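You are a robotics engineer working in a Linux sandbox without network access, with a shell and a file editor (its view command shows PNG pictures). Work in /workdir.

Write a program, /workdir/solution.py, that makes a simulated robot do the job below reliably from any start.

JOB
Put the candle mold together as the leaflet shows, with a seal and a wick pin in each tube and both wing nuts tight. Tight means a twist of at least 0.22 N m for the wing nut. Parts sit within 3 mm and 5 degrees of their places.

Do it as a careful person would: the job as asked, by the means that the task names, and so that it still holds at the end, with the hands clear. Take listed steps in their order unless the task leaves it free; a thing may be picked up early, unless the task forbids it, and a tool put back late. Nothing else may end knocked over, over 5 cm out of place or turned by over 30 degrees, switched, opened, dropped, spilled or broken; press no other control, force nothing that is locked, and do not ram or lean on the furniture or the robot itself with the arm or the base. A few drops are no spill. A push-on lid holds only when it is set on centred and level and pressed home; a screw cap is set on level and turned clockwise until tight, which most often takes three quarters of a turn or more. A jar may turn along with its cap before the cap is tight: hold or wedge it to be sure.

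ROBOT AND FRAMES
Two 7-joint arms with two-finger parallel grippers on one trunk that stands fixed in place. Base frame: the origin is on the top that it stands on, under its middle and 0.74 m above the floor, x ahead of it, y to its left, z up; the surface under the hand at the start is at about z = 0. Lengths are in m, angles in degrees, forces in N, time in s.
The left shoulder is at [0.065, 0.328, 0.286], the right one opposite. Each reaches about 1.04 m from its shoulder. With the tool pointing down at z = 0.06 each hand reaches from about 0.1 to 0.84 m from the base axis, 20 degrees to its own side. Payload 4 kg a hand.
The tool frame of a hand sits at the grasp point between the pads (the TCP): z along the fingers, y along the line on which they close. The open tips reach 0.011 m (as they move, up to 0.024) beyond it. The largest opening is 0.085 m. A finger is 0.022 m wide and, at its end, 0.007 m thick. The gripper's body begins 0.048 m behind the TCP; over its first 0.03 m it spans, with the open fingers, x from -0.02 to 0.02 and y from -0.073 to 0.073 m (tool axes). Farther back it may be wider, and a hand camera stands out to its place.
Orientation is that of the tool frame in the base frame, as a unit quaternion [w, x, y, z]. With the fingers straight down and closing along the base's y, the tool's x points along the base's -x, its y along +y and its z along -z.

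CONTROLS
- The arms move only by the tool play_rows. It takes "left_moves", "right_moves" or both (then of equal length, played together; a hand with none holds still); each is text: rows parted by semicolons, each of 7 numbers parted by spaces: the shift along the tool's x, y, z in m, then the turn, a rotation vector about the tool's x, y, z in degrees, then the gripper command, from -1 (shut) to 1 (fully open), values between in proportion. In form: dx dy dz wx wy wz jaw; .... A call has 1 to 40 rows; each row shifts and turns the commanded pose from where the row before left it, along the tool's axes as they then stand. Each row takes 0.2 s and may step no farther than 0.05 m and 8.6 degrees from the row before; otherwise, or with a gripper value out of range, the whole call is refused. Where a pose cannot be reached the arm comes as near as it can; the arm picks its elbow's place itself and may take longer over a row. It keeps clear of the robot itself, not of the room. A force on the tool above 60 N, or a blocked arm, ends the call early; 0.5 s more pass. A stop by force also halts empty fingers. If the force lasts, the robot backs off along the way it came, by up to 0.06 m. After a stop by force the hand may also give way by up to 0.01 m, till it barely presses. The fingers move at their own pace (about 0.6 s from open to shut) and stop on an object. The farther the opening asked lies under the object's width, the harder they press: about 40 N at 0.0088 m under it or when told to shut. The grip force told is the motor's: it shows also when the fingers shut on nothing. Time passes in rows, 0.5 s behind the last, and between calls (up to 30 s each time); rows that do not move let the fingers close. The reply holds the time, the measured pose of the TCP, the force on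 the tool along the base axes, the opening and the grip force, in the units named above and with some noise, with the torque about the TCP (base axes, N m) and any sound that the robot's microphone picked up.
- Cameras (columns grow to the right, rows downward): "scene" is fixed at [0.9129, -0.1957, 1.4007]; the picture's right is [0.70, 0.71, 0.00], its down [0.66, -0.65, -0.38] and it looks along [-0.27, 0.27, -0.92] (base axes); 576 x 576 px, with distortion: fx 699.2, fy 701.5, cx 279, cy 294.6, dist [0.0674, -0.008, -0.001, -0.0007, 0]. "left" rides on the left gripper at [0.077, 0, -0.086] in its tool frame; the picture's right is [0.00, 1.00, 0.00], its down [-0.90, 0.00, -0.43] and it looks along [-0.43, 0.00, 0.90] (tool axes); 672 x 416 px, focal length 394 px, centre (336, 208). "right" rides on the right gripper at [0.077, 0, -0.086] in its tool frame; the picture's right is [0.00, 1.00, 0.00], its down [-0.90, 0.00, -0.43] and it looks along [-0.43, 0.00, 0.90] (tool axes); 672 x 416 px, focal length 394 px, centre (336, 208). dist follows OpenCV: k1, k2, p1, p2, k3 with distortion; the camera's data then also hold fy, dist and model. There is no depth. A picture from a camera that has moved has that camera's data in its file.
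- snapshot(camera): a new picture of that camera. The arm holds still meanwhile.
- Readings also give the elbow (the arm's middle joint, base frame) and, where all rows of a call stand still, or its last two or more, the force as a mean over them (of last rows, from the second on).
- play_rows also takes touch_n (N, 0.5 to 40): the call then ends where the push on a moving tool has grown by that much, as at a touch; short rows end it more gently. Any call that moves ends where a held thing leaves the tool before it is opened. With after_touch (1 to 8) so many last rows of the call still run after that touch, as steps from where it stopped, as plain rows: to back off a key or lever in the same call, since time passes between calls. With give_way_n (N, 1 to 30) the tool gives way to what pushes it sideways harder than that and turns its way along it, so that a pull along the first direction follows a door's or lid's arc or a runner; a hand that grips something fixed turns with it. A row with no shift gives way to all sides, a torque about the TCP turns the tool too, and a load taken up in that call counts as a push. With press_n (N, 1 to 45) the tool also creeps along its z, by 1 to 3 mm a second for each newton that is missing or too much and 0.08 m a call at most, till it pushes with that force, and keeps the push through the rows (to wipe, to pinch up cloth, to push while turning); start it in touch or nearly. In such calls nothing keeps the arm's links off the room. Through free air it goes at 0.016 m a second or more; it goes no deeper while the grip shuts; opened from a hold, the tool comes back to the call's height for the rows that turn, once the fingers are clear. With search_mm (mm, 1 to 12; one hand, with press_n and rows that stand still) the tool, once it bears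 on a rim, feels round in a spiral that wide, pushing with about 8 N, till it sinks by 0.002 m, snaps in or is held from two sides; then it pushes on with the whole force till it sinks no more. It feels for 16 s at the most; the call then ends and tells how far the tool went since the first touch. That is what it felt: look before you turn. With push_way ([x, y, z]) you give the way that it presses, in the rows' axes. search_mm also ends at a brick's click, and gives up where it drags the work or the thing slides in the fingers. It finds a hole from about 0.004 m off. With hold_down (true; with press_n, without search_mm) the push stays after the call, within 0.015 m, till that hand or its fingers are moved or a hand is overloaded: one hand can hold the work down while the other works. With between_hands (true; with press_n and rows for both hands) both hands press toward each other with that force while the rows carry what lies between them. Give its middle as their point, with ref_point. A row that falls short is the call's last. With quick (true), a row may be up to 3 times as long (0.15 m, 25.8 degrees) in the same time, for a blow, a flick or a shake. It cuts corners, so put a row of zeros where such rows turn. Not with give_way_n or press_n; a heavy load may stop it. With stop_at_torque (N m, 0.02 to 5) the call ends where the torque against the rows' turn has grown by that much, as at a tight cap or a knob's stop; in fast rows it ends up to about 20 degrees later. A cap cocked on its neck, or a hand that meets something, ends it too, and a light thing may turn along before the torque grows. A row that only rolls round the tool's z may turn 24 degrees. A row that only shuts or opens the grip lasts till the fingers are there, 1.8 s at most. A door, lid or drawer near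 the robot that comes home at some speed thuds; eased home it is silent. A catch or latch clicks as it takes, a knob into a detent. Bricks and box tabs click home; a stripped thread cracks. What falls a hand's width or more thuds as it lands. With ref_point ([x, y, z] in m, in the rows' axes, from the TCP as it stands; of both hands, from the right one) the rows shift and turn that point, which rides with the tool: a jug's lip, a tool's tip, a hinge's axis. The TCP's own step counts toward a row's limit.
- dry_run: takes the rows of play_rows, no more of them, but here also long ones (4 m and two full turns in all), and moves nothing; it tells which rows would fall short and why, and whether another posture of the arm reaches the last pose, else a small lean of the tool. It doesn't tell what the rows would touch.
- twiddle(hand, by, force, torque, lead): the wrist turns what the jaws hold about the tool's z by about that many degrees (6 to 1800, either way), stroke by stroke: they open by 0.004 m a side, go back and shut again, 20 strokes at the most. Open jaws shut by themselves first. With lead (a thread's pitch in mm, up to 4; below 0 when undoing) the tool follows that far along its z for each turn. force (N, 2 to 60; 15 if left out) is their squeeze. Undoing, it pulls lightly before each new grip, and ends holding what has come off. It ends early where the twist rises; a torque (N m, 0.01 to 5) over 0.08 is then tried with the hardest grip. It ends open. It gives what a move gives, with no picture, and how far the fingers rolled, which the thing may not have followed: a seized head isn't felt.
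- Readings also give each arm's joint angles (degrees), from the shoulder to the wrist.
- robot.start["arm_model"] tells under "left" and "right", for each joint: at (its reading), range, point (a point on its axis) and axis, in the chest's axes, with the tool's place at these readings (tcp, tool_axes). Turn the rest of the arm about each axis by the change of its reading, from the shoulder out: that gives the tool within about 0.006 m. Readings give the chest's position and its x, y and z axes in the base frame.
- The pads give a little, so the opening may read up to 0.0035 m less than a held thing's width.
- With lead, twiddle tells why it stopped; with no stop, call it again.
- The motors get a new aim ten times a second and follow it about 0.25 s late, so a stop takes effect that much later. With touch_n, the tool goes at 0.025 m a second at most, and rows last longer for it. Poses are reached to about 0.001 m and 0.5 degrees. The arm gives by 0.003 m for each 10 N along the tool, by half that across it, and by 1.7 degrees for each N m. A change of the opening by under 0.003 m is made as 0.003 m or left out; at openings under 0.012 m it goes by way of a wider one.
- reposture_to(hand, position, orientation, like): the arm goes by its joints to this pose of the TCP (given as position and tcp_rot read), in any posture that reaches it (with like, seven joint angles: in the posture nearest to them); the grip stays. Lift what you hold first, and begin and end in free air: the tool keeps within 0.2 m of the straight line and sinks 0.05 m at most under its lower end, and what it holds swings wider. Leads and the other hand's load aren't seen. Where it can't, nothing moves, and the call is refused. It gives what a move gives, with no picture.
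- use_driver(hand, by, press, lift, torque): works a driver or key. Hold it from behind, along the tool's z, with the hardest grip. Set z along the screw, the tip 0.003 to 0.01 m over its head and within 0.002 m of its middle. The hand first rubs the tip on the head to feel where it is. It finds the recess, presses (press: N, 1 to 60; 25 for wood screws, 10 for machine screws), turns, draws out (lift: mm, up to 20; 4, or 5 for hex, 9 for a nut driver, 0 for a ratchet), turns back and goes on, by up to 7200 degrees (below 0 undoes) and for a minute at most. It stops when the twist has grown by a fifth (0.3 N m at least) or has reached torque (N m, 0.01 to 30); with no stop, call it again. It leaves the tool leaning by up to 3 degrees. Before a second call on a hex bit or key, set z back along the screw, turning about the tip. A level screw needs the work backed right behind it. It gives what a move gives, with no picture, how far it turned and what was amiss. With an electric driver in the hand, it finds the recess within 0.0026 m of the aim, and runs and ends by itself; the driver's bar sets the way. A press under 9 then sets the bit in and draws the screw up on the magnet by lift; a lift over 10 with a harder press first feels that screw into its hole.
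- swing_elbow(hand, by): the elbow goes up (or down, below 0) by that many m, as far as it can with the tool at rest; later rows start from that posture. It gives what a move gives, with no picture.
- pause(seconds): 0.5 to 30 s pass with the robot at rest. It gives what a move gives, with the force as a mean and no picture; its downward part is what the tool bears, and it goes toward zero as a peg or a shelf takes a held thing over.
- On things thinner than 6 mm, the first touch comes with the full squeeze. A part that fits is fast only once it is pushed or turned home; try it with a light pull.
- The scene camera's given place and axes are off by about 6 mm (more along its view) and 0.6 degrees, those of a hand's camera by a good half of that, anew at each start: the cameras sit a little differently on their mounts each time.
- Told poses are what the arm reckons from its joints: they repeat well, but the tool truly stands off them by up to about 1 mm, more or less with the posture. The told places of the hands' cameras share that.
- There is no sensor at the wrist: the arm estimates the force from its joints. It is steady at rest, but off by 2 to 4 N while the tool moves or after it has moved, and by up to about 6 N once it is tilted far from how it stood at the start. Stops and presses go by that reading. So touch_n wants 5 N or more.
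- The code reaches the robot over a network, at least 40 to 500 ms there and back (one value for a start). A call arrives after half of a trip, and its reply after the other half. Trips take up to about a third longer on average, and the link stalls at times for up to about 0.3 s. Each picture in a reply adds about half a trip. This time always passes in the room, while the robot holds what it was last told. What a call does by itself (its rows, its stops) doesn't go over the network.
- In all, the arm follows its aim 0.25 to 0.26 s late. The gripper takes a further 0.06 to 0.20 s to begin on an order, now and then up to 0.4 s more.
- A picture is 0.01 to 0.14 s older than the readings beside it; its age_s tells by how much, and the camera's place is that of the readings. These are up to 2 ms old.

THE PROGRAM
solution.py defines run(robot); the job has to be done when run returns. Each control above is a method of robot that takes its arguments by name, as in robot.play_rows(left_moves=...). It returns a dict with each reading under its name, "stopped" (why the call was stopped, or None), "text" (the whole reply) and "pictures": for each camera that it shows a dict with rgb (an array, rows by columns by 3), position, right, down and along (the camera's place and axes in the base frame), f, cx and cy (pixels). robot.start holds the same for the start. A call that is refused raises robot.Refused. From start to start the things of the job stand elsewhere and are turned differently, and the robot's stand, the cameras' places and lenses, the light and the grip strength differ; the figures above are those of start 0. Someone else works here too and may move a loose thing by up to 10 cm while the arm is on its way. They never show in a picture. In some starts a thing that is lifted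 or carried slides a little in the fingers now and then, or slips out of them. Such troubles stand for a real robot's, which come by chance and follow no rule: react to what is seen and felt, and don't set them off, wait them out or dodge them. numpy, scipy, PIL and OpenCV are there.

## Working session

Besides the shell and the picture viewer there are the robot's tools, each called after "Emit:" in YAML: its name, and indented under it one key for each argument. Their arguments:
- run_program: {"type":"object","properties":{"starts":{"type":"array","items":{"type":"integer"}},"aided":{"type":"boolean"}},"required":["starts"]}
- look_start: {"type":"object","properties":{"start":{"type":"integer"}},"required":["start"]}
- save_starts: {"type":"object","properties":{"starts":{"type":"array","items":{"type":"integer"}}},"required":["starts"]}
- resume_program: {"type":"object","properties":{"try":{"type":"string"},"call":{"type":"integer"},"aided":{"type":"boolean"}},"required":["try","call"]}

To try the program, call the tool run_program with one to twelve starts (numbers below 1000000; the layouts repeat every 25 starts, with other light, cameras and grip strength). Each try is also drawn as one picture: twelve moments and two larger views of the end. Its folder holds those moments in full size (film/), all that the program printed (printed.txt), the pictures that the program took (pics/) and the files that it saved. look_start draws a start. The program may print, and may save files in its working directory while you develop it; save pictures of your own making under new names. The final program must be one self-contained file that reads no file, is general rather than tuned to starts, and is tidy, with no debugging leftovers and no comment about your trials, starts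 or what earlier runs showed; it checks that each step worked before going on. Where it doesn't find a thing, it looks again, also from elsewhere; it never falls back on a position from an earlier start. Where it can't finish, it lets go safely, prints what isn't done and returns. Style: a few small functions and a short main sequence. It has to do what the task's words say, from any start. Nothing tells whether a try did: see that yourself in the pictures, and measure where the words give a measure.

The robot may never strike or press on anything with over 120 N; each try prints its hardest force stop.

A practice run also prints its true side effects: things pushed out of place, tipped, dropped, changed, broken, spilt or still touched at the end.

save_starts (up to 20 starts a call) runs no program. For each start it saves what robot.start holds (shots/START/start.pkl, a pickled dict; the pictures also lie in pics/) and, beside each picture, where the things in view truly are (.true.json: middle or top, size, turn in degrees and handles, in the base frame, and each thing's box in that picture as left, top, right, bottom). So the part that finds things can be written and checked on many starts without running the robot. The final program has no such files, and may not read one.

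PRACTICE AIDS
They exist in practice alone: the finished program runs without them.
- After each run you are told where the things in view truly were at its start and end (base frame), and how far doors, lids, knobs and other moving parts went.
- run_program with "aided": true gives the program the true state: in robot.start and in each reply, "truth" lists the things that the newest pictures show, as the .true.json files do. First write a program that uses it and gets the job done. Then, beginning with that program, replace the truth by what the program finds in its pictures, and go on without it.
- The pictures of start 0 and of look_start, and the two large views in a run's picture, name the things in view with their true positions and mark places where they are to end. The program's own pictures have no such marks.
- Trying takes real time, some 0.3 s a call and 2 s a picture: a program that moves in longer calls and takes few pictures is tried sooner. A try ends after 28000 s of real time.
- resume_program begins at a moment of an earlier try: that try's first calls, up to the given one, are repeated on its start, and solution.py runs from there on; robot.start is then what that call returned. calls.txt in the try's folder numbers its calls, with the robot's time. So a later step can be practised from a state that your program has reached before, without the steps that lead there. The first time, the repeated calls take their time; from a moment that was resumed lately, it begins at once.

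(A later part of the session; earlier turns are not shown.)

View /workdir/tmp/o.png

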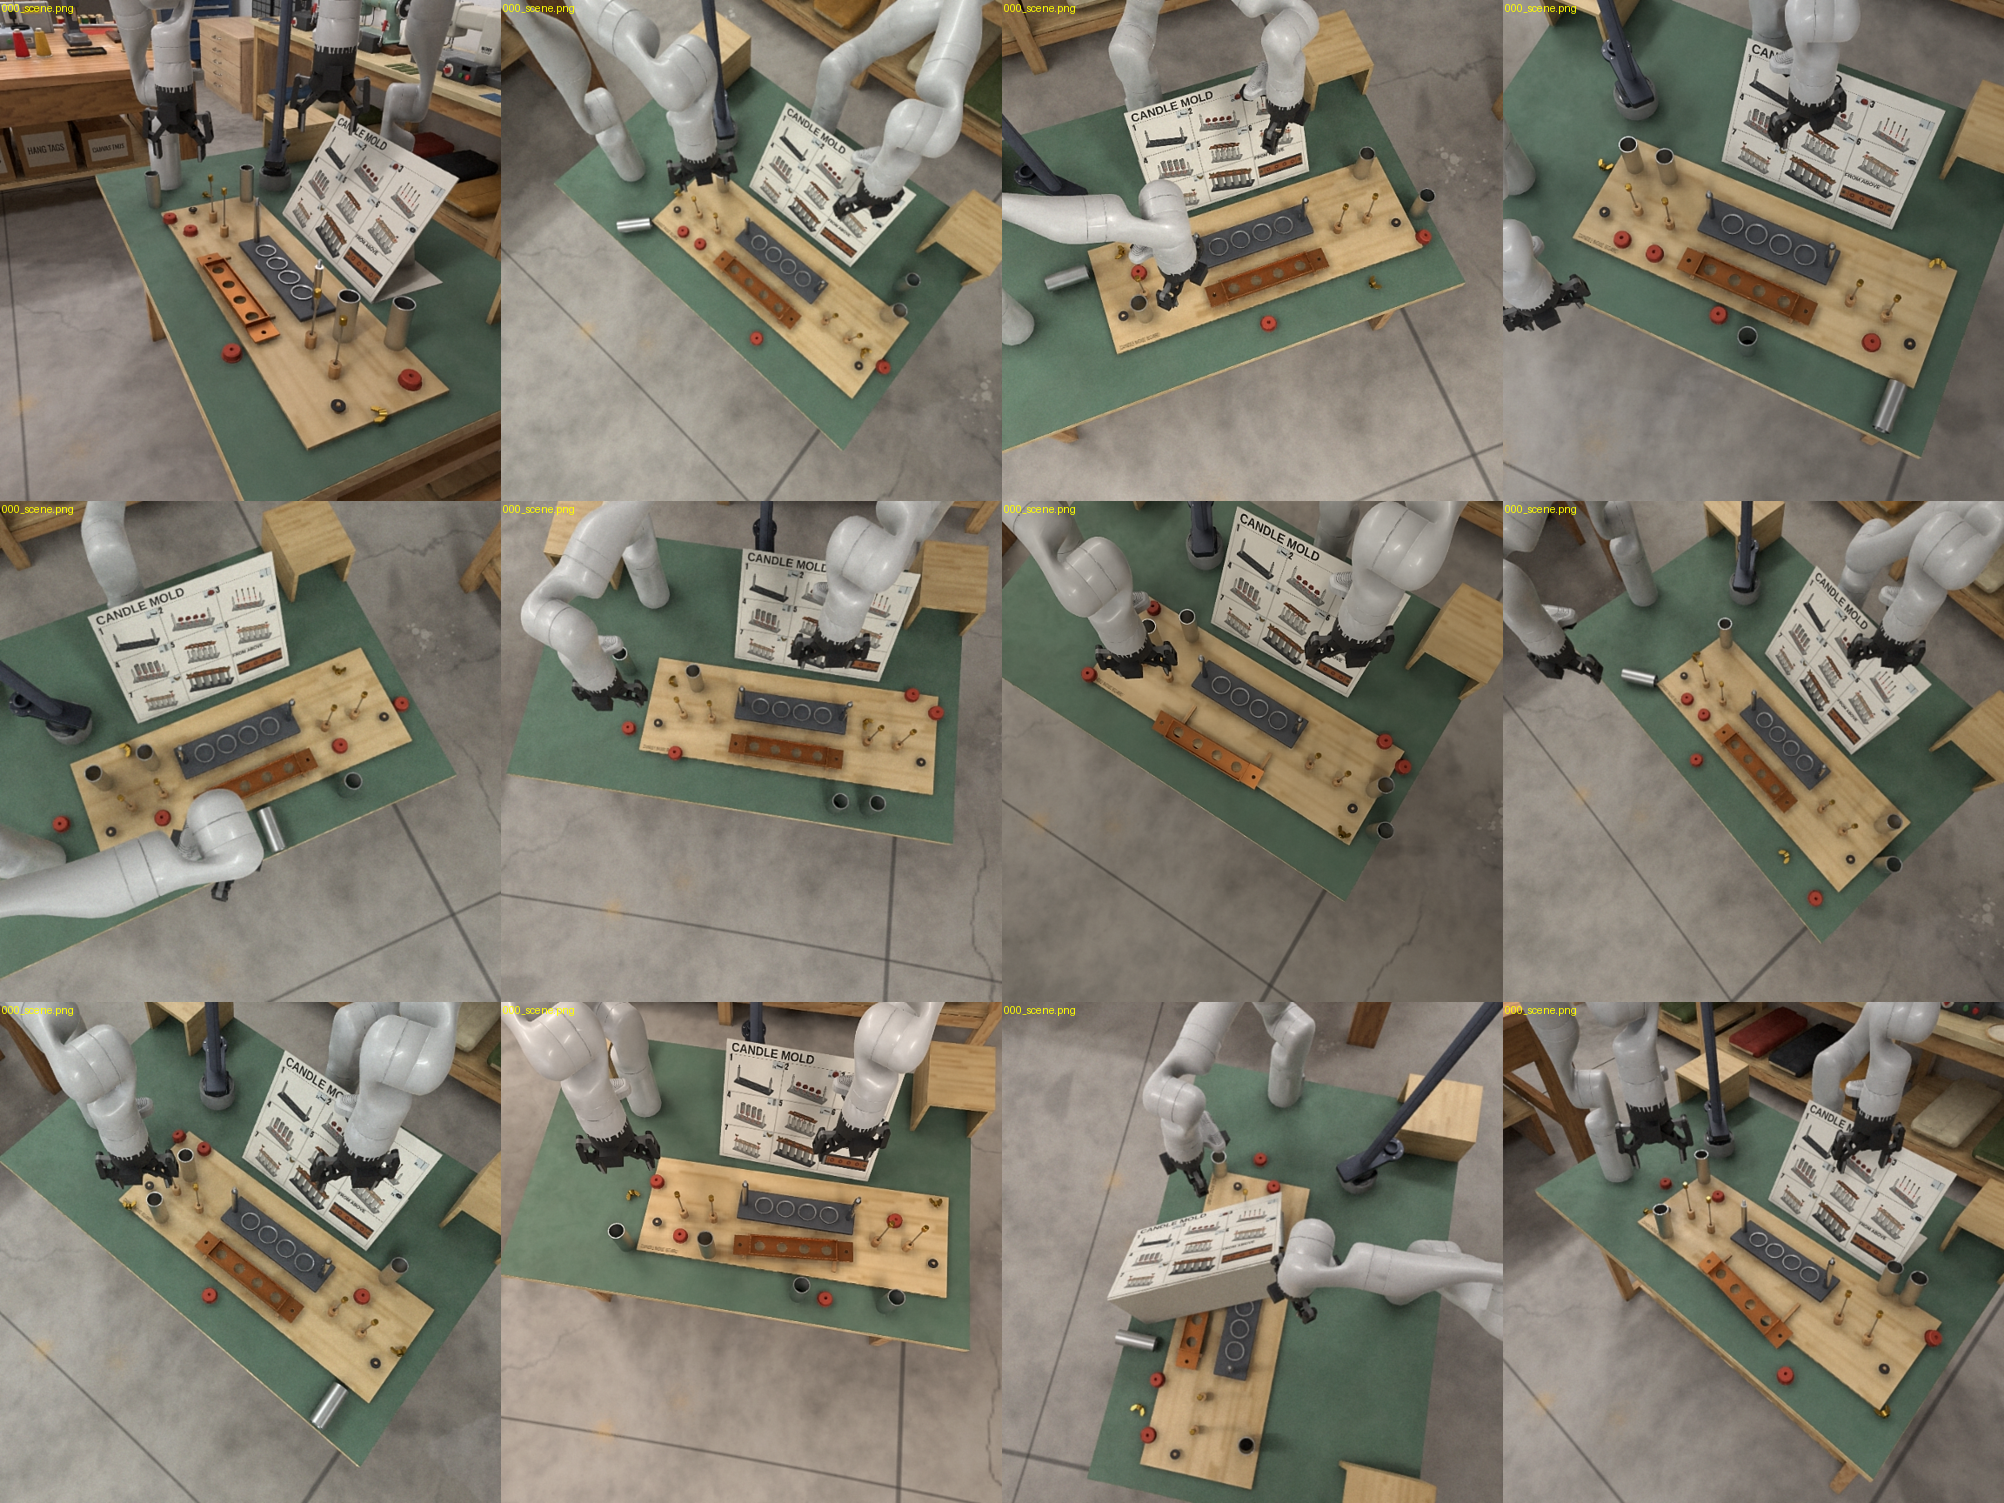

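```bash
cd /workdir; ls; ls src dev runs; cat src/a_basics.py src/b_shapes.py src/c_vision.py
```

```text
dev
pics
runs
shots
solution.py
src
start0
tmp
dev:
dv.py
mk.sh
p.sh
v0.py
x0.py
x1.py
x2.py

runs:
003_start4
004_start0
005_start0
006_start0
007_start0
008_start0
009_start0
010_start0
011_start0
012_start0
013_start0
014_start0
015_start0

src:
a_basics.py
b_shapes.py
c_vision.py
"""Puts the candle mold together: seals, wick pins, tubes, pan, washers, wing nuts."""
from dataclasses import dataclass, field

import cv2
import numpy as np
from scipy.spatial.transform import Rotation

MM = 0.001
X, Y, Z = np.eye(3)


class Trouble(Exception):
    """A step did not go as it should."""


# ---------------------------------------------------------------- poses (4 x 4, base frame)

def unit(v):
    return v / max(np.linalg.norm(v), 1e-12)


def pose(place=(0, 0, 0), axes=np.eye(3)):
    result = np.eye(4)
    result[:3, :3], result[:3, 3] = axes, place
    return result


def turn(axis, degrees):
    return pose(axes=Rotation.from_rotvec(np.radians(degrees) * unit(axis)).as_matrix())


def nudge(step):
    """The pose given by a shift (m) and a rotation vector (radians)."""
    return pose(step[:3], cv2.Rodrigues(np.asarray(step[3:6], float))[0])


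def inverse(frame):
    return pose(-frame[:3, :3].T @ frame[:3, 3], frame[:3, :3].T)


def carry(frame, points):
    return np.asarray(points) @ frame[:3, :3].T + frame[:3, 3]


def shifted(frame, by):
    return pose(by) @ frame


def turned(frame, axis, degrees, about):
    return pose(about) @ turn(axis, degrees) @ pose(-np.asarray(about)) @ frame


def rotation_between(a, b):
    """The rotation vector (degrees, in a's axes) that takes a's axes to b's."""
    return Rotation.from_matrix(a[:3, :3].T @ b[:3, :3]).as_rotvec(degrees=True)


def angle_between(a, b):
    return np.degrees(np.arccos(np.clip(unit(a) @ unit(b), -1, 1)))


def aligning(a, b):
    """The shortest rotation that takes direction a to direction b."""
    axis = np.cross(a, b)
    return turn(axis if np.linalg.norm(axis) > 1e-9 else np.cross(a, [0.6, 0.8, 0.1]), angle_between(a, b))


def heading(v):
    return np.degrees(np.arctan2(v[1], v[0]))


def wrapped(degrees):
    return (degrees + 180) % 360 - 180


def apart(a, b):
    """Distance between two places as seen from above."""
    return np.hypot(a[0] - b[0], a[1] - b[1])


def tool_pose(place, camera_side, lean=0.0):
    """Fingers down, the camera toward the given heading, the fingers leant toward the camera."""
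    return pose(place) @ turn(Z, camera_side) @ turn(X, 180) @ turn(Y, lean)


# ---------------------------------------------------------------- the kit and the gripper (mm)

def lathe(*profile, at=(0, 0), steps=40):
    """A convex round solid from (radius, height) pairs."""
    a = np.linspace(0, 2 * np.pi, steps, endpoint=False)
    return MM * np.vstack([np.c_[at[0] + r * np.cos(a), at[1] + r * np.sin(a), np.full(steps, z)] for r, z in profile])


def block(xs, ys, zs):
    return MM * np.array([(x, y, z) for x in xs for y in ys for z in zs], float)


@dataclass(eq=False)
class Shape:
    """Convex solids and sharp circles (x, y, z, radius, facing, +1 for a hole); z is up when in place."""
    name: str
    colour: str
    solids: list
    circles: list = field(default_factory=list)
    trim: list = field(default_factory=list)

    def __post_init__(self):
        self.corners = np.vstack(self.solids + self.trim)
        self.height = self.corners[:, 2].max()
        self.middle = Z * self.height / 2


CUPS = (-87, -29, 29, 87)
POSTS = (-138, 138)
WING = ((7.0, 2.6), (11.7, 4.2), (18.0, 12.1), (18.0, 20.8), (12.1, 21.8), (6.5, 11.2))

BASE = Shape("base", "dark", [block((-154.6, 154.6), (-42.3, 42.3), (0.5, 12))],
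             [(x, 0, z, r, 1, hole) for x in CUPS for z, r, hole in ((18.7, 24.4, -1), (16.5, 20.8, 1))])
STUD = Shape("stud", "steel", [lathe((3.9, 3), (3.9, 16.5), (3, 17.5))])
SEAL = Shape("seal", "red", [lathe((18.5, 0), (20, 1.5), (20, 3.2)), lathe((17.3, 3), (17.3, 14.6), (15, 17.5))],
             [(0, 0, 17.5, 4.4, 1, 1)])
PIN = Shape("wick pin", "brass", [lathe((6.4, 121.3), (6.4, 134.3), (4.9, 136))], trim=[lathe((1, 0), (2, 3), (2, 121.3))])
TUBE = Shape("tube", "steel", [lathe((20, 0), (20, 100))],
             [(0, 0, z, r, way, hole) for z, way in ((0, -1), (100, 1)) for r, hole in ((20, -1), (17.8, 1))])
PAN = Shape("pan", "copper", [block((-155, 155), (-27, 27), (0, 3)), block((-116, 116), (-27, 27), (0, 15))],
            [(x, 0, 3, 13.5, 1, 1) for x in CUPS] + [(x, 0, 3, 4.7, 1, 1) for x in POSTS])
WASHER = Shape("washer", "dark", [lathe((12, 0), (12, 3.5))], [(0, 0, 3.5, 4.7, 1, 1), (0, 0, 0, 4.7, -1, 1)])
NUT = Shape("wing nut", "brass", [lathe((8.45, 0), (6.6, 11.1))] +
            [MM * np.array([(side * s, y, z) for s, z in WING for y in (-1.4, 1.4)]) for side in (-1, 1)])


def tip_reach(opening):
    """How far the finger tips stand beyond the TCP at this opening."""
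    return np.sqrt(0.05715 ** 2 - (opening / 2 - 0.005) ** 2) - 0.0325


def finger_solids(opening):
    """The fingers and their links in the tool frame."""
    g, tip = opening / 2 / MM, tip_reach(opening) / MM
    elbow_y, elbow_z = 61 + 0.22 * g, -62 - 0.6 * g
    solids = []
    for s in (-1, 1):
        solids += [block((-11, 11), (s * g, s * (g + 7.5)), (tip - 38, tip)),
                   block((-11, 11), (s * (g + 7), s * (g + 14)), (tip - 45, tip - 6)),
                   np.vstack([block((-14, 14), (s * (g + 2), s * (g + 16)), (tip - 38,)),
                              block((-14, 14), (s * (g + 2), s * (g + 32)), (tip - 44, tip - 52))]),
                   np.vstack([block((-14, 14), (s * (g + 20), s * (g + 32)), (tip - 46,)),
                              block((-14, 14), (s * (elbow_y - 14), s * elbow_y), (elbow_z,))]),
                   np.vstack([block((-19, 19), (s * (g + 2), s * (g + 14)), (tip - 42,)),
                              block((-19, 19), (s * 7, s * 19), (-73,))])]
    return solids


# ---------------------------------------------------------------- pictures

def colour_masks(rgb):
    """Sorts the pixels by the ratios of their channels, which shading leaves nearly alone."""
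    smooth = cv2.GaussianBlur(rgb, (0, 0), 0.7) + 4
    rg, gb = np.log(smooth[..., 0] / smooth[..., 1]), np.log(smooth[..., 1] / smooth[..., 2])
    light = smooth.mean(axis=2)
    red = (rg > 0.5) & (rg - gb > 0.28)
    brass = (gb - rg > 0.38) & (gb > 0.45) & (rg < 0.22 + 0.2 * gb)
    green = (rg < -0.07) & (gb - rg > 0.2)
    grey = ~green & (gb < 0.19) & (rg < 0.16)
    copper = ~red & ~brass & (rg > 0.34) & (gb > 0.5)
    return {"red": red, "brass": brass, "green": green, "copper": copper, "grey": grey,
            "dark": grey & (light < 100), "white": grey & (light > 130), "black": light < 55,
            "wood": ~(red | brass | green | grey | copper) & (light > 85)}


def camera_frame(picture):
    axes = np.column_stack([picture["right"], picture["down"], picture["along"]])
    return pose(picture["position"], Rotation.from_matrix(axes).as_matrix())


class View:
    """A picture with the pose of its camera and a mask of what the hand hides."""

    def __init__(self, picture, tint=1.0, correction=np.eye(4)):
        self.rgb = (picture["rgb"] * tint).astype(np.float32)
        self.masks = colour_masks(self.rgb)
        self.told = camera_frame(picture)
        self.frame = self.told @ correction
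        self.focal = np.array([picture["f"], picture.get("fy", picture["f"])], float)
        self.centre = np.array([picture["cx"], picture["cy"]], float)
        self.lens = np.append(np.asarray(picture.get("dist", ()), float), np.zeros(5))[:5]
        self.hidden = np.zeros(self.rgb.shape[:2], np.uint8)

    @property
    def eye(self):
        return self.frame[:3, 3]

    def bend(self, flat):
        if not self.lens.any():
            return flat
        k1, k2, p1, p2, k3 = self.lens
        x, y = flat[..., 0], flat[..., 1]
        r2 = np.minimum(x * x + y * y, 2.0)
        gain = 1 + r2 * (k1 + r2 * (k2 + r2 * k3))
        return np.stack([x * gain + 2 * p1 * x * y + p2 * (r2 + 2 * x * x),
                         y * gain + p1 * (r2 + 2 * y * y) + 2 * p2 * x * y], axis=-1)

    def pixels(self, points):
        local = (points - self.eye) @ self.frame[:3, :3]
        return self.centre + self.focal * self.bend(local[..., :2] / np.maximum(local[..., 2:], 0.005))

    def on_level(self, pixel, height):
        """The point at this height that the pixel shows."""
        flat = seen = (np.asarray(pixel, float) - self.centre) / self.focal
        for _ in range(5):
            flat = flat + seen - self.bend(flat)
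        ray = self.frame[:3, :3] @ np.append(flat, 1)
        return self.eye + ray * (height - self.eye[2]) / min(ray[2], -1e-3)

    def scale(self, point):
        """Pixels to the metre at this point."""
        return self.focal[0] / max((point - self.eye) @ self.frame[:3, 2], 0.02)

    def sample(self, image, pixels):
        spots = pixels.reshape(len(pixels), -1, 2).astype(np.float32)
        values = cv2.remap(image.astype(np.float32, copy=False), spots, None, cv2.INTER_LINEAR)
        return values.reshape(pixels.shape[:-1] + image.shape[2:])

    def shows(self, pixels):
        size = np.array(self.hidden.shape[::-1])
        spots = np.clip(np.round(pixels), 0, size - 1).astype(int)
        return np.all((pixels > 3) & (pixels < size - 4), axis=-1) & (self.hidden[spots[..., 1], spots[..., 0]] == 0)

    def silhouette(self, solids, frame):
        mask = np.zeros_like(self.hidden)
        for solid in solids:
            hull = cv2.convexHull(np.int32(np.clip(self.pixels(carry(frame, solid)), -4000, 4000) * 8))
            cv2.fillConvexPoly(mask, hull, 1, shift=3)
        return mask

    def hide(self, solids, frame, margin=3):
        self.hidden |= cv2.dilate(self.silhouette(solids, frame), np.ones((2 * margin + 1,) * 2, np.uint8))


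def hull_points(view, solid, frame):
    """Evenly spaced points on a solid's outline, their outward normals, and the outline in pixels."""
    pixels = view.pixels(carry(frame, solid))
    order = cv2.convexHull(pixels.astype(np.float32), returnPoints=False).ravel()
    order = np.append(order, order[0])
    sides = np.diff(pixels[order], axis=0)
    lengths = np.linalg.norm(sides, axis=1) + 1e-9
    normals = np.c_[sides[:, 1], -sides[:, 0]] / lengths[:, None]
    marks = np.append(0, np.cumsum(lengths))
    count = int(np.clip(marks[-1] / 2.5, 16, 160))
    along = (np.arange(count) + 0.5) * marks[-1] / count
    k = np.searchsorted(marks, along) - 1
    part = ((along - marks[k]) / lengths[k])[:, None]
    return solid[order[k]] * (1 - part) + solid[order[k + 1]] * part, normals[k], (pixels[order[:-1]], normals)


def contour(view, shape, frame):
    """Points of the shape that show as edges, their normals in the picture, and which lie on its outline."""
    hulls = [hull_points(view, solid, frame) for solid in shape.solids]
    found = []
    for own, (points, normals, _) in enumerate(hulls):
        pixels, free = view.pixels(carry(frame, points)), np.ones(len(points), bool)
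        for other, (_, _, (corners, outward)) in enumerate(hulls):
            if other != own:
                free &= (pixels @ outward.T - (corners * outward).sum(axis=1)).max(axis=1) > 0.3 * np.sign(own - other)
        found.append((points[free], normals[free], np.ones(free.sum(), bool)))
    eye = carry(inverse(frame), view.eye)
    for x, y, z, radius, facing, hole in shape.circles:
        centre = MM * np.array([x, y, z])
        if facing * unit(eye - centre)[2] > 0.2:
            steps = int(np.clip(2.5 * radius * MM * view.scale(carry(frame, centre)), 12, 80))
            points = lathe((radius, z), at=(x, y), steps=steps)
            pixels = view.pixels(carry(frame, points))
            tangents = np.roll(pixels, -1, axis=0) - np.roll(pixels, 1, axis=0)
            normals = hole * facing * np.c_[tangents[:, 1], -tangents[:, 0]]
            found.append((points, normals / (np.linalg.norm(normals, axis=1)[:, None] + 1e-9), np.zeros(steps, bool)))
    points, normals, outer = (np.concatenate(column) for column in zip(*found))
    shown = view.shows(view.pixels(carry(frame, points)))
    return points[shown], normals[shown], outer[shown]


def nearest_edges(view, shape, pixels, normals, outer, reach):
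    """For each point: the offset along its normal to the likeliest edge, and that edge's weight."""
    offsets = np.arange(-reach - 1.5, reach + 1.6, 0.5)
    lines = pixels[:, None] + offsets[:, None] * normals[:, None]
    aside = np.c_[-normals[:, 1], normals[:, 0]][:, None]
    profile = sum(view.sample(view.rgb, lines + k * aside) for k in (-1, 0, 1)) / 3
    step = profile[:, 3:] - profile[:, :-3]
    strength, offsets = np.linalg.norm(step, axis=2), (offsets[3:] + offsets[:-3]) / 2
    score = np.sqrt(strength) * np.exp(-0.25 * (offsets / reach) ** 2)
    gate = np.ones_like(score)
    if shape.colour in view.masks:
        spots = pixels[:, None] + offsets[:, None] * normals[:, None]
        inside, outside = (view.sample(view.masks[shape.colour], spots + k * normals[:, None]) for k in (-2, 2.5))
        gate[outer] = (0.25 + 0.75 * inside * (1 - 0.7 * outside))[outer]
    gate[~outer] = np.where(step.sum(axis=2) < 0, 1, 0.25)[~outer] if shape is not PAN else 1
    peaks = (strength[:, 1:-1] >= strength[:, 2:]) & (strength[:, 1:-1] > strength[:, :-2])
    rows, k = np.arange(len(pixels)), ((score * gate)[:, 1:-1] * peaks).argmax(axis=1) + 1
    before, at, after = (strength[rows, k + d] for d in (-1, 0, 1))
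    fine = np.clip(0.25 * (before - after) / np.minimum(before - 2 * at + after, -1e-6), -0.25, 0.25)
    return offsets[k] + fine, peaks[rows, k - 1] * gate[rows, k] * np.clip((at - 8) / 16, 0, 1)


def adjust(sights, spread, reach):
    """Finds the numbers that bring the outlines onto the pictures' edges.

    sights are (view, shape, numbers -> pose); spread says how far from zero each number is expected.
    Returns the numbers and the share of the outlines that lies on edges.
    """
    numbers, spread, share = np.zeros(len(spread)), np.maximum(spread, 1e-7), 0.0
    for width in [max(reach * 0.6 ** k, 2.0) for k in range(int(np.log(max(reach, 2) / 2) / 0.51) + 4)]:
        slopes, gaps, hits = [np.diag(1 / spread)], [-numbers / spread], []
        for view, shape, place in sights:
            points, normals, outer = contour(view, shape, place(numbers))
            if len(points) < 6:
                continue
            pixels = view.pixels(carry(place(numbers), points))
            offsets, weights = nearest_edges(view, shape, pixels, normals, outer, width)
            hits.append(weights * (abs(offsets) < 1.2))
            weights = np.sqrt(weights) / (1 + (2 * offsets / width) ** 2) / (0.5 * width)
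            moved = [view.pixels(carry(place(numbers + step), points)) - pixels for step in 1e-6 * np.eye(len(spread))]
            slopes.append(np.einsum("kij,ij,i->ik", moved, normals, weights) / 1e-6)
            gaps.append(offsets * weights)
        if not hits:
            return numbers, 0.0
        numbers = numbers + np.linalg.lstsq(np.vstack(slopes), np.concatenate(gaps), rcond=None)[0]
        share = np.concatenate(hits).mean()
    return numbers, share


def locate(views, shape, guess, shift, tilt, reach=6, axes=None):
    """Refines a pose; shift (mm) and tilt (degrees) bound it along and about the given axes (else its own)."""
    pivot = pose(carry(guess, shape.solids[0].mean(axis=0)), (guess if axes is None else axes)[:3, :3])
    rest = inverse(pivot) @ guess

    def place(numbers):
        return pivot @ nudge(numbers) @ rest

    spread = np.append(MM * np.broadcast_to(shift, 3), np.radians(np.broadcast_to(tilt, 3)))
    numbers, share = adjust([(view, shape, place) for view in views], spread, reach)
    return place(numbers), share
```

```bash
cd /workdir; cat dev/x1.py dev/x2.py dev/mk.sh dev/dv.py dev/p.sh
```

```text
import time, pickle
np.set_printoptions(precision=4,suppress=True,linewidth=160)
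class Arm0:
    def __init__(s,robot,h,shots):
        s.robot=robot; s.h=h; s.shots=shots; s.jaw=1; s.take(robot.start); s.aim=s.pose.copy()
        s.sh=np.array([0.06,0.33 if h=='left' else -0.33,0.286])
    def take(s,r):
        s.r=r; w,x,y,z=r[s.h+'_tcp_rot']; s.pose=pose(r[s.h+'_position'],Rotation.from_quat([x,y,z,w]).as_matrix())
    def show(s,tag=''):
        r=s.r;h=s.h
        print(tag,h,r['time_s'],r[h+'_position'],'err',np.round((s.pose-s.aim)[:3,3]*1000,1),np.round(rotation_between(s.aim,s.pose),1),'F',r[h+'_wrist_force'],'T',r[h+'_torque'],'w',r[h+'_gripper_width'],r[h+'_grasp_force'],'q',r[h+'_joint angles'],'e',r[h+'_elbow'],r['stopped'])
    def rows(s,poses,step=0.04):
        out=[];a=s.aim
        for b in poses:
            rv=rotation_between(a,b); d=b[:3,3]-a[:3,3]
            n=int(max(1,np.ceil(np.linalg.norm(d)/step),np.ceil(np.linalg.norm(rv)/8)))
            R=a[:3,:3]
            for i in range(n):
                out.append(' '.join('%.6f'%v for v in [*(R.T@d/n),*(rv/n),s.jaw])); R=R@Rotation.from_rotvec(rv/n,degrees=True).as_matrix()
            a=b
        return out
    def go(s,*poses,jaw=None,step=0.04,tag='go',extra=0,**k):
        if jaw is not None: s.jaw=jaw
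        rows=s.rows(poses,step)+['0 0 0 0 0 0 %f'%s.jaw]*extra
        for i in range(0,len(rows),40):
            s.take(s.robot.play_rows(**{s.h+'_moves':';'.join(rows[i:i+40])},**k))
            if s.r['stopped']: break
        s.aim=poses[-1].copy()
        if tag: s.show(tag)
        if s.r['stopped'] or 'press_n' in k or np.linalg.norm((s.pose-s.aim)[:3,3])>0.01: s.aim=s.pose.copy()
        return s.r
    def polar(s,T):
        d=T[:3,3]-s.sh; az=heading(d); L=turn(Z,-az)@pose(axes=T[:3,:3])
        sw=aligning(-Z,L[:3,2]); roll=heading((inverse(sw)@L)[:3,0])
        return np.array([np.hypot(d[0],d[1]),az,T[2,3],*Rotation.from_matrix(sw[:3,:3]).as_rotvec()[:2],roll])
    def unpolar(s,c):
        return pose([s.sh[0],s.sh[1],0])@turn(Z,c[1])@pose([c[0],0,c[2]])@nudge([0,0,0,c[3],c[4],0])@tool_pose([0,0,0],c[5])
    def travel(s,T,z=None,**k):
        a,b=s.aim,T
        pre=[];post=[]
        if z is not None:
            a=shifted(a,[0,0,max(0,z-a[2,3])]);b=shifted(b,[0,0,max(0,z-b[2,3])]);pre=[a];post=[T]
        ca,cb=s.polar(a),s.polar(b)
        n=int(max(1,np.linalg.norm((a-b)[:3,3])/0.035,abs(ca[5]-cb[5]+ca[1]-cb[1])/7,np.degrees(np.linalg.norm((ca-cb)[3:5]))/6))
        return s.go(*pre,*[s.unpolar(ca+(cb-ca)*(i+1)/n) for i in range(n)],*post,**k)
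    def snap(s,tag=''):
        r=s.robot.snapshot(camera=s.h); s.shots.append((tag,s.h,s.r,r['pictures'][s.h],r.get('truth'))); return r['pictures'][s.h]
    def look(s,pt,dist,side,lean,tag='',z=None):
        R=tool_pose([0,0,0],side,lean)
        s.travel(shifted(R,np.array(pt)-R[:3,:3]@(dist*np.array([-0.43,0,0.903])+[0.077,0,-0.086])),z); return s.snap(tag)
    def natural(s,T):
        c=s.polar(T); sg=-1 if s.h=='left' else 1
        like=[sg*c[1],20,0,80,0,80,sg*c[5]]
        x,y,z,w=Rotation.from_matrix(T[:3,:3]).as_quat()
        try:
            s.take(s.robot.reposture_to(hand=s.h,position=list(T[:3,3]),orientation=[w,x,y,z],like=like)); s.aim=T.copy(); s.show('repost')
        except s.robot.Refused as e: print('refused',e)
CORR={'left': np.array([[ 0.999998, -0.00097 ,  0.001659, -0.001649],[ 0.000975,  0.999996, -0.002548,  0.001282],[-0.001656,  0.002549,  0.999995,  0.003052],[0,0,0,1]]), 'right': np.array([[ 0.999989, -0.001989, -0.004303, -0.004131],[ 0.002003,  0.999993,  0.003239,  0.00103 ],[ 0.004297, -0.003247,  0.999985, -0.006085],[0,0,0,1]])}
B0=pose([.5108,.1921,.009])@turn(Z,52.25)
def desc(F): return 'p %s tilt %.1f toward %.0f yaw %.1f'%(np.round(F[:3,3]*1000,1),angle_between(F[:3,2],Z),heading(F[:3,2]),heading(F[:3,0]))
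def jaw(w): return 2*w/0.085-1
class Arm1(Arm0):
    def go(s,*p,**k):
        s.aim=s.pose.copy(); k.setdefault('extra',1); return Arm0.go(s,*p,**k)
    def travel(s,*p,**k):
        s.aim=s.pose.copy(); return Arm0.travel(s,*p,**k)
    def view(s,tag=''):
        v=View(s.snap(tag),correction=CORR[s.h]); s.pose=v.told@inverse(MOUNT); v.hide(finger_solids(s.r[s.h+'_gripper_width']),s.pose); return v
    def still(s,n=1,tag='still',**k):
        s.take(s.robot.play_rows(**{s.h+'_moves':';'.join(['0 0 0 0 0 0 %f'%s.jaw]*n)},**k)); s.show(tag); return s.r
    def grip(s,j):
        s.jaw=j; return s.still(1,'grip')
    def pick(s,shape,guess,side,h,w,opening,hover=0.19,lift=0.19,tilt=(0,0,0)):
        s.jaw=jaw(opening)
        s.travel(tool_pose([*guess[:2,3],hover],side),0.21)
        F,sh=locate([s.view('pre')],shape,guess,(5,5,0.3),tilt,8); print('found',shape.name,desc(F),sh)
        T=tool_pose(carry(F,[0,0,h+tip_reach(w)]),side)
        s.go(shifted(T,[0,0,0.03])); s.go(T,step=0.01); s.grip(-1)
        rel=inverse(s.pose)@F
        s.go(shifted(s.pose,[0,0,0.04]),step=0.01); s.go(shifted(s.pose,[0,0,lift-s.pose[2,3]]))
        return s.inhand(shape,rel)
    def inhand(s,shape,rel):
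        F,sh=locate([s.view('held')],shape,s.pose@rel,(2,1,2),(0.3,3,0.3),6,axes=s.pose); print('held',sh,desc(rel),'->',desc(inverse(s.pose)@F)); return inverse(s.pose)@F
    def base(s,shape,rel):
        v=s.view('target'); v.hide(shape.solids+shape.trim,s.pose@rel)
        B,sh=locate([v],BASE,B0,(2,2,0.2),(0,0,0.3),5); print('base',desc(B),sh); return B
def finish(shots): pickle.dump(shots,open('shots.pkl','wb'))
def truth(A,near,r=0.03):
    t=A.shots[-1][4]
    for t in (t['things'] if isinstance(t,dict) else t or []):
        if apart(t['centre'],near)<r: print('    TRUE',t['name'],t['centre'],t['yaw'],t['tilt'],t['foot_top_z'])
def put(A,target,rel,side,over,down=0.004):
    T=tool_pose([0,0,0],side); T=aligning((T@rel)[:3,2],Z)@T; T=shifted(T,target-(T@rel)[:3,3]); print('T',desc(T))
    for o in over: A.go(shifted(T,[0,0,o]),step=0.02)
    A.view('over')
    A.go(shifted(T,[0,0,-down]),step=0.005,touch_n=5); print(A.r['text'].split('\n')[-1]); return T
MOUNT=pose([0.0765,0,-0.0856])@turn(Y,-25.4)@turn(Z,90)
def roll(A,deg,sink=0,step=20,tag='roll',**k):
    n=int(np.ceil(abs(deg)/step))
    A.take(A.robot.play_rows(**{A.h+'_moves':';'.join(['0 0 %f 0 0 %f %f'%(sink/n,deg/n,A.jaw)]*n+['0 0 0 0 0 0 %f'%A.jaw])},**k)); A.show(tag)
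    print('   ',[l for l in A.r['text'].split('\n') if not l.startswith(('left','right_','chest','time'))])
#!/bin/bash
cat src/a_basics.py src/b_shapes.py src/c_vision.py dev/x1.py dev/x2.py - > solution.py
import sys,pickle,json,os,glob
sys.path.insert(0,'/workdir/dev')
def load_src(*names):
    g={'__name__':'sol'}
    import types; m=types.ModuleType('sol'); sys.modules['sol']=m
    for f in sorted(glob.glob('/workdir/src/*.py')):
        if not names or os.path.basename(f)[0] in names: exec(compile(open(f).read(),f,'exec'),m.__dict__)
    return m
sol=load_src(*os.environ.get('SRC','').split()); globals().update({k:v for k,v in sol.__dict__.items() if not k.startswith('__')})
np.set_printoptions(precision=4,suppress=True,linewidth=160)
def toolpose(r,h):
    w,x,y,z=r[h+'_tcp_rot']; return pose(r[h+'_position'],Rotation.from_quat([x,y,z,w]).as_matrix())
def shots(run,corr=None):
    out=[]
    for t,h,r,p,tr in pickle.load(open(f'/workdir/runs/{run}/shots.pkl','rb')):
        v=View(p,correction=np.eye(4) if not corr else corr[h]); v.tag=t; v.h=h; v.r=r; v.truth=tr; v.tool=toolpose(r,h)
        v.hide(finger_solids(r[h+'_gripper_width']),v.tool); out.append(v)
    return out
def overlay(v,items,k=4,size=400,centre=None,mask=False):
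    if centre is None: centre=v.pixels(carry(items[0][1],items[0][0].solids[0].mean(0)))
    if np.isscalar(size): size=(size,size)
    o=np.array(size)/2-np.array(centre)*k
    rgb=v.rgb.clip(0,255).astype(np.uint8).copy()
    if mask: rgb[v.hidden>0,2]=160
    im=cv2.warpAffine(rgb,np.float32([[k,0,o[0]],[0,k,o[1]]]),tuple(size),flags=cv2.INTER_CUBIC)
    for sh,F in items:
        P,n,outer=contour(v,sh,F)
        for u in v.pixels(carry(F,P))*k+o:
            cv2.circle(im,(int(u[0]*16),int(u[1]*16)),12 if k>1.5 else 6,(0,255,255),-1,cv2.LINE_AA,4)
    return im
def grid(ims,cols,f='/workdir/tmp/o.png'):
    h=max(i.shape[0] for i in ims); w=max(i.shape[1] for i in ims); rows=(len(ims)+cols-1)//cols
    W=np.zeros((rows*h,cols*w,3),np.uint8)
    for k,i in enumerate(ims): W[k//cols*h:k//cols*h+i.shape[0],k%cols*w:k%cols*w+i.shape[1]]=i
    cv2.imwrite(f,W[...,::-1])
def label(im,t): cv2.putText(im,t,(3,14),0,.45,(255,255,0),1,cv2.LINE_AA); return im
def rect(v,F,a,b,ra,rb,k=10,g=2,lab=2):
    s=np.arange(ra[0],ra[1],1/k); t=np.arange(rb[0],rb[1],1/k)
    P=carry(F,MM*(s[None,:,None]*a+t[:,None,None]*b))
    im=cv2.remap(v.rgb.clip(0,255).astype(np.uint8),v.pixels(P).astype(np.float32),None,cv2.INTER_CUBIC); ov=im.copy()
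    for q in range(-400,400,g):
        x=int(round((q-ra[0])*k)); y=int(round((q-rb[0])*k))
        cv2.line(ov,(x,0),(x,9999),(0,255,255),1); cv2.line(ov,(0,y),(9999,y),(0,255,255),1)
    im=cv2.addWeighted(im,.75,ov,.25,0)
    for q in range(-400,400,g*lab):
        x=int(round((q-ra[0])*k)); y=int(round((q-rb[0])*k))
        cv2.putText(im,str(q),(x+1,12),0,.4,(255,0,255),1); cv2.putText(im,str(q),(1,y-1),0,.4,(255,0,255),1)
    return im
def desc(F): return 'p %s tilt %.1f toward %.0f yaw %.1f'%(np.round(F[:3,3]*1000,1),angle_between(F[:3,2],Z),heading(F[:3,2]),heading(F[:3,0]))
#!/bin/bash
grep -vE '^(left_|right_|right joints|left joints|chest|time_s)' runs/$1*/printed.txt | sed 's/ q \[.*\] e \[[^]]*\]//' | cut -c1-${2:-200}
```

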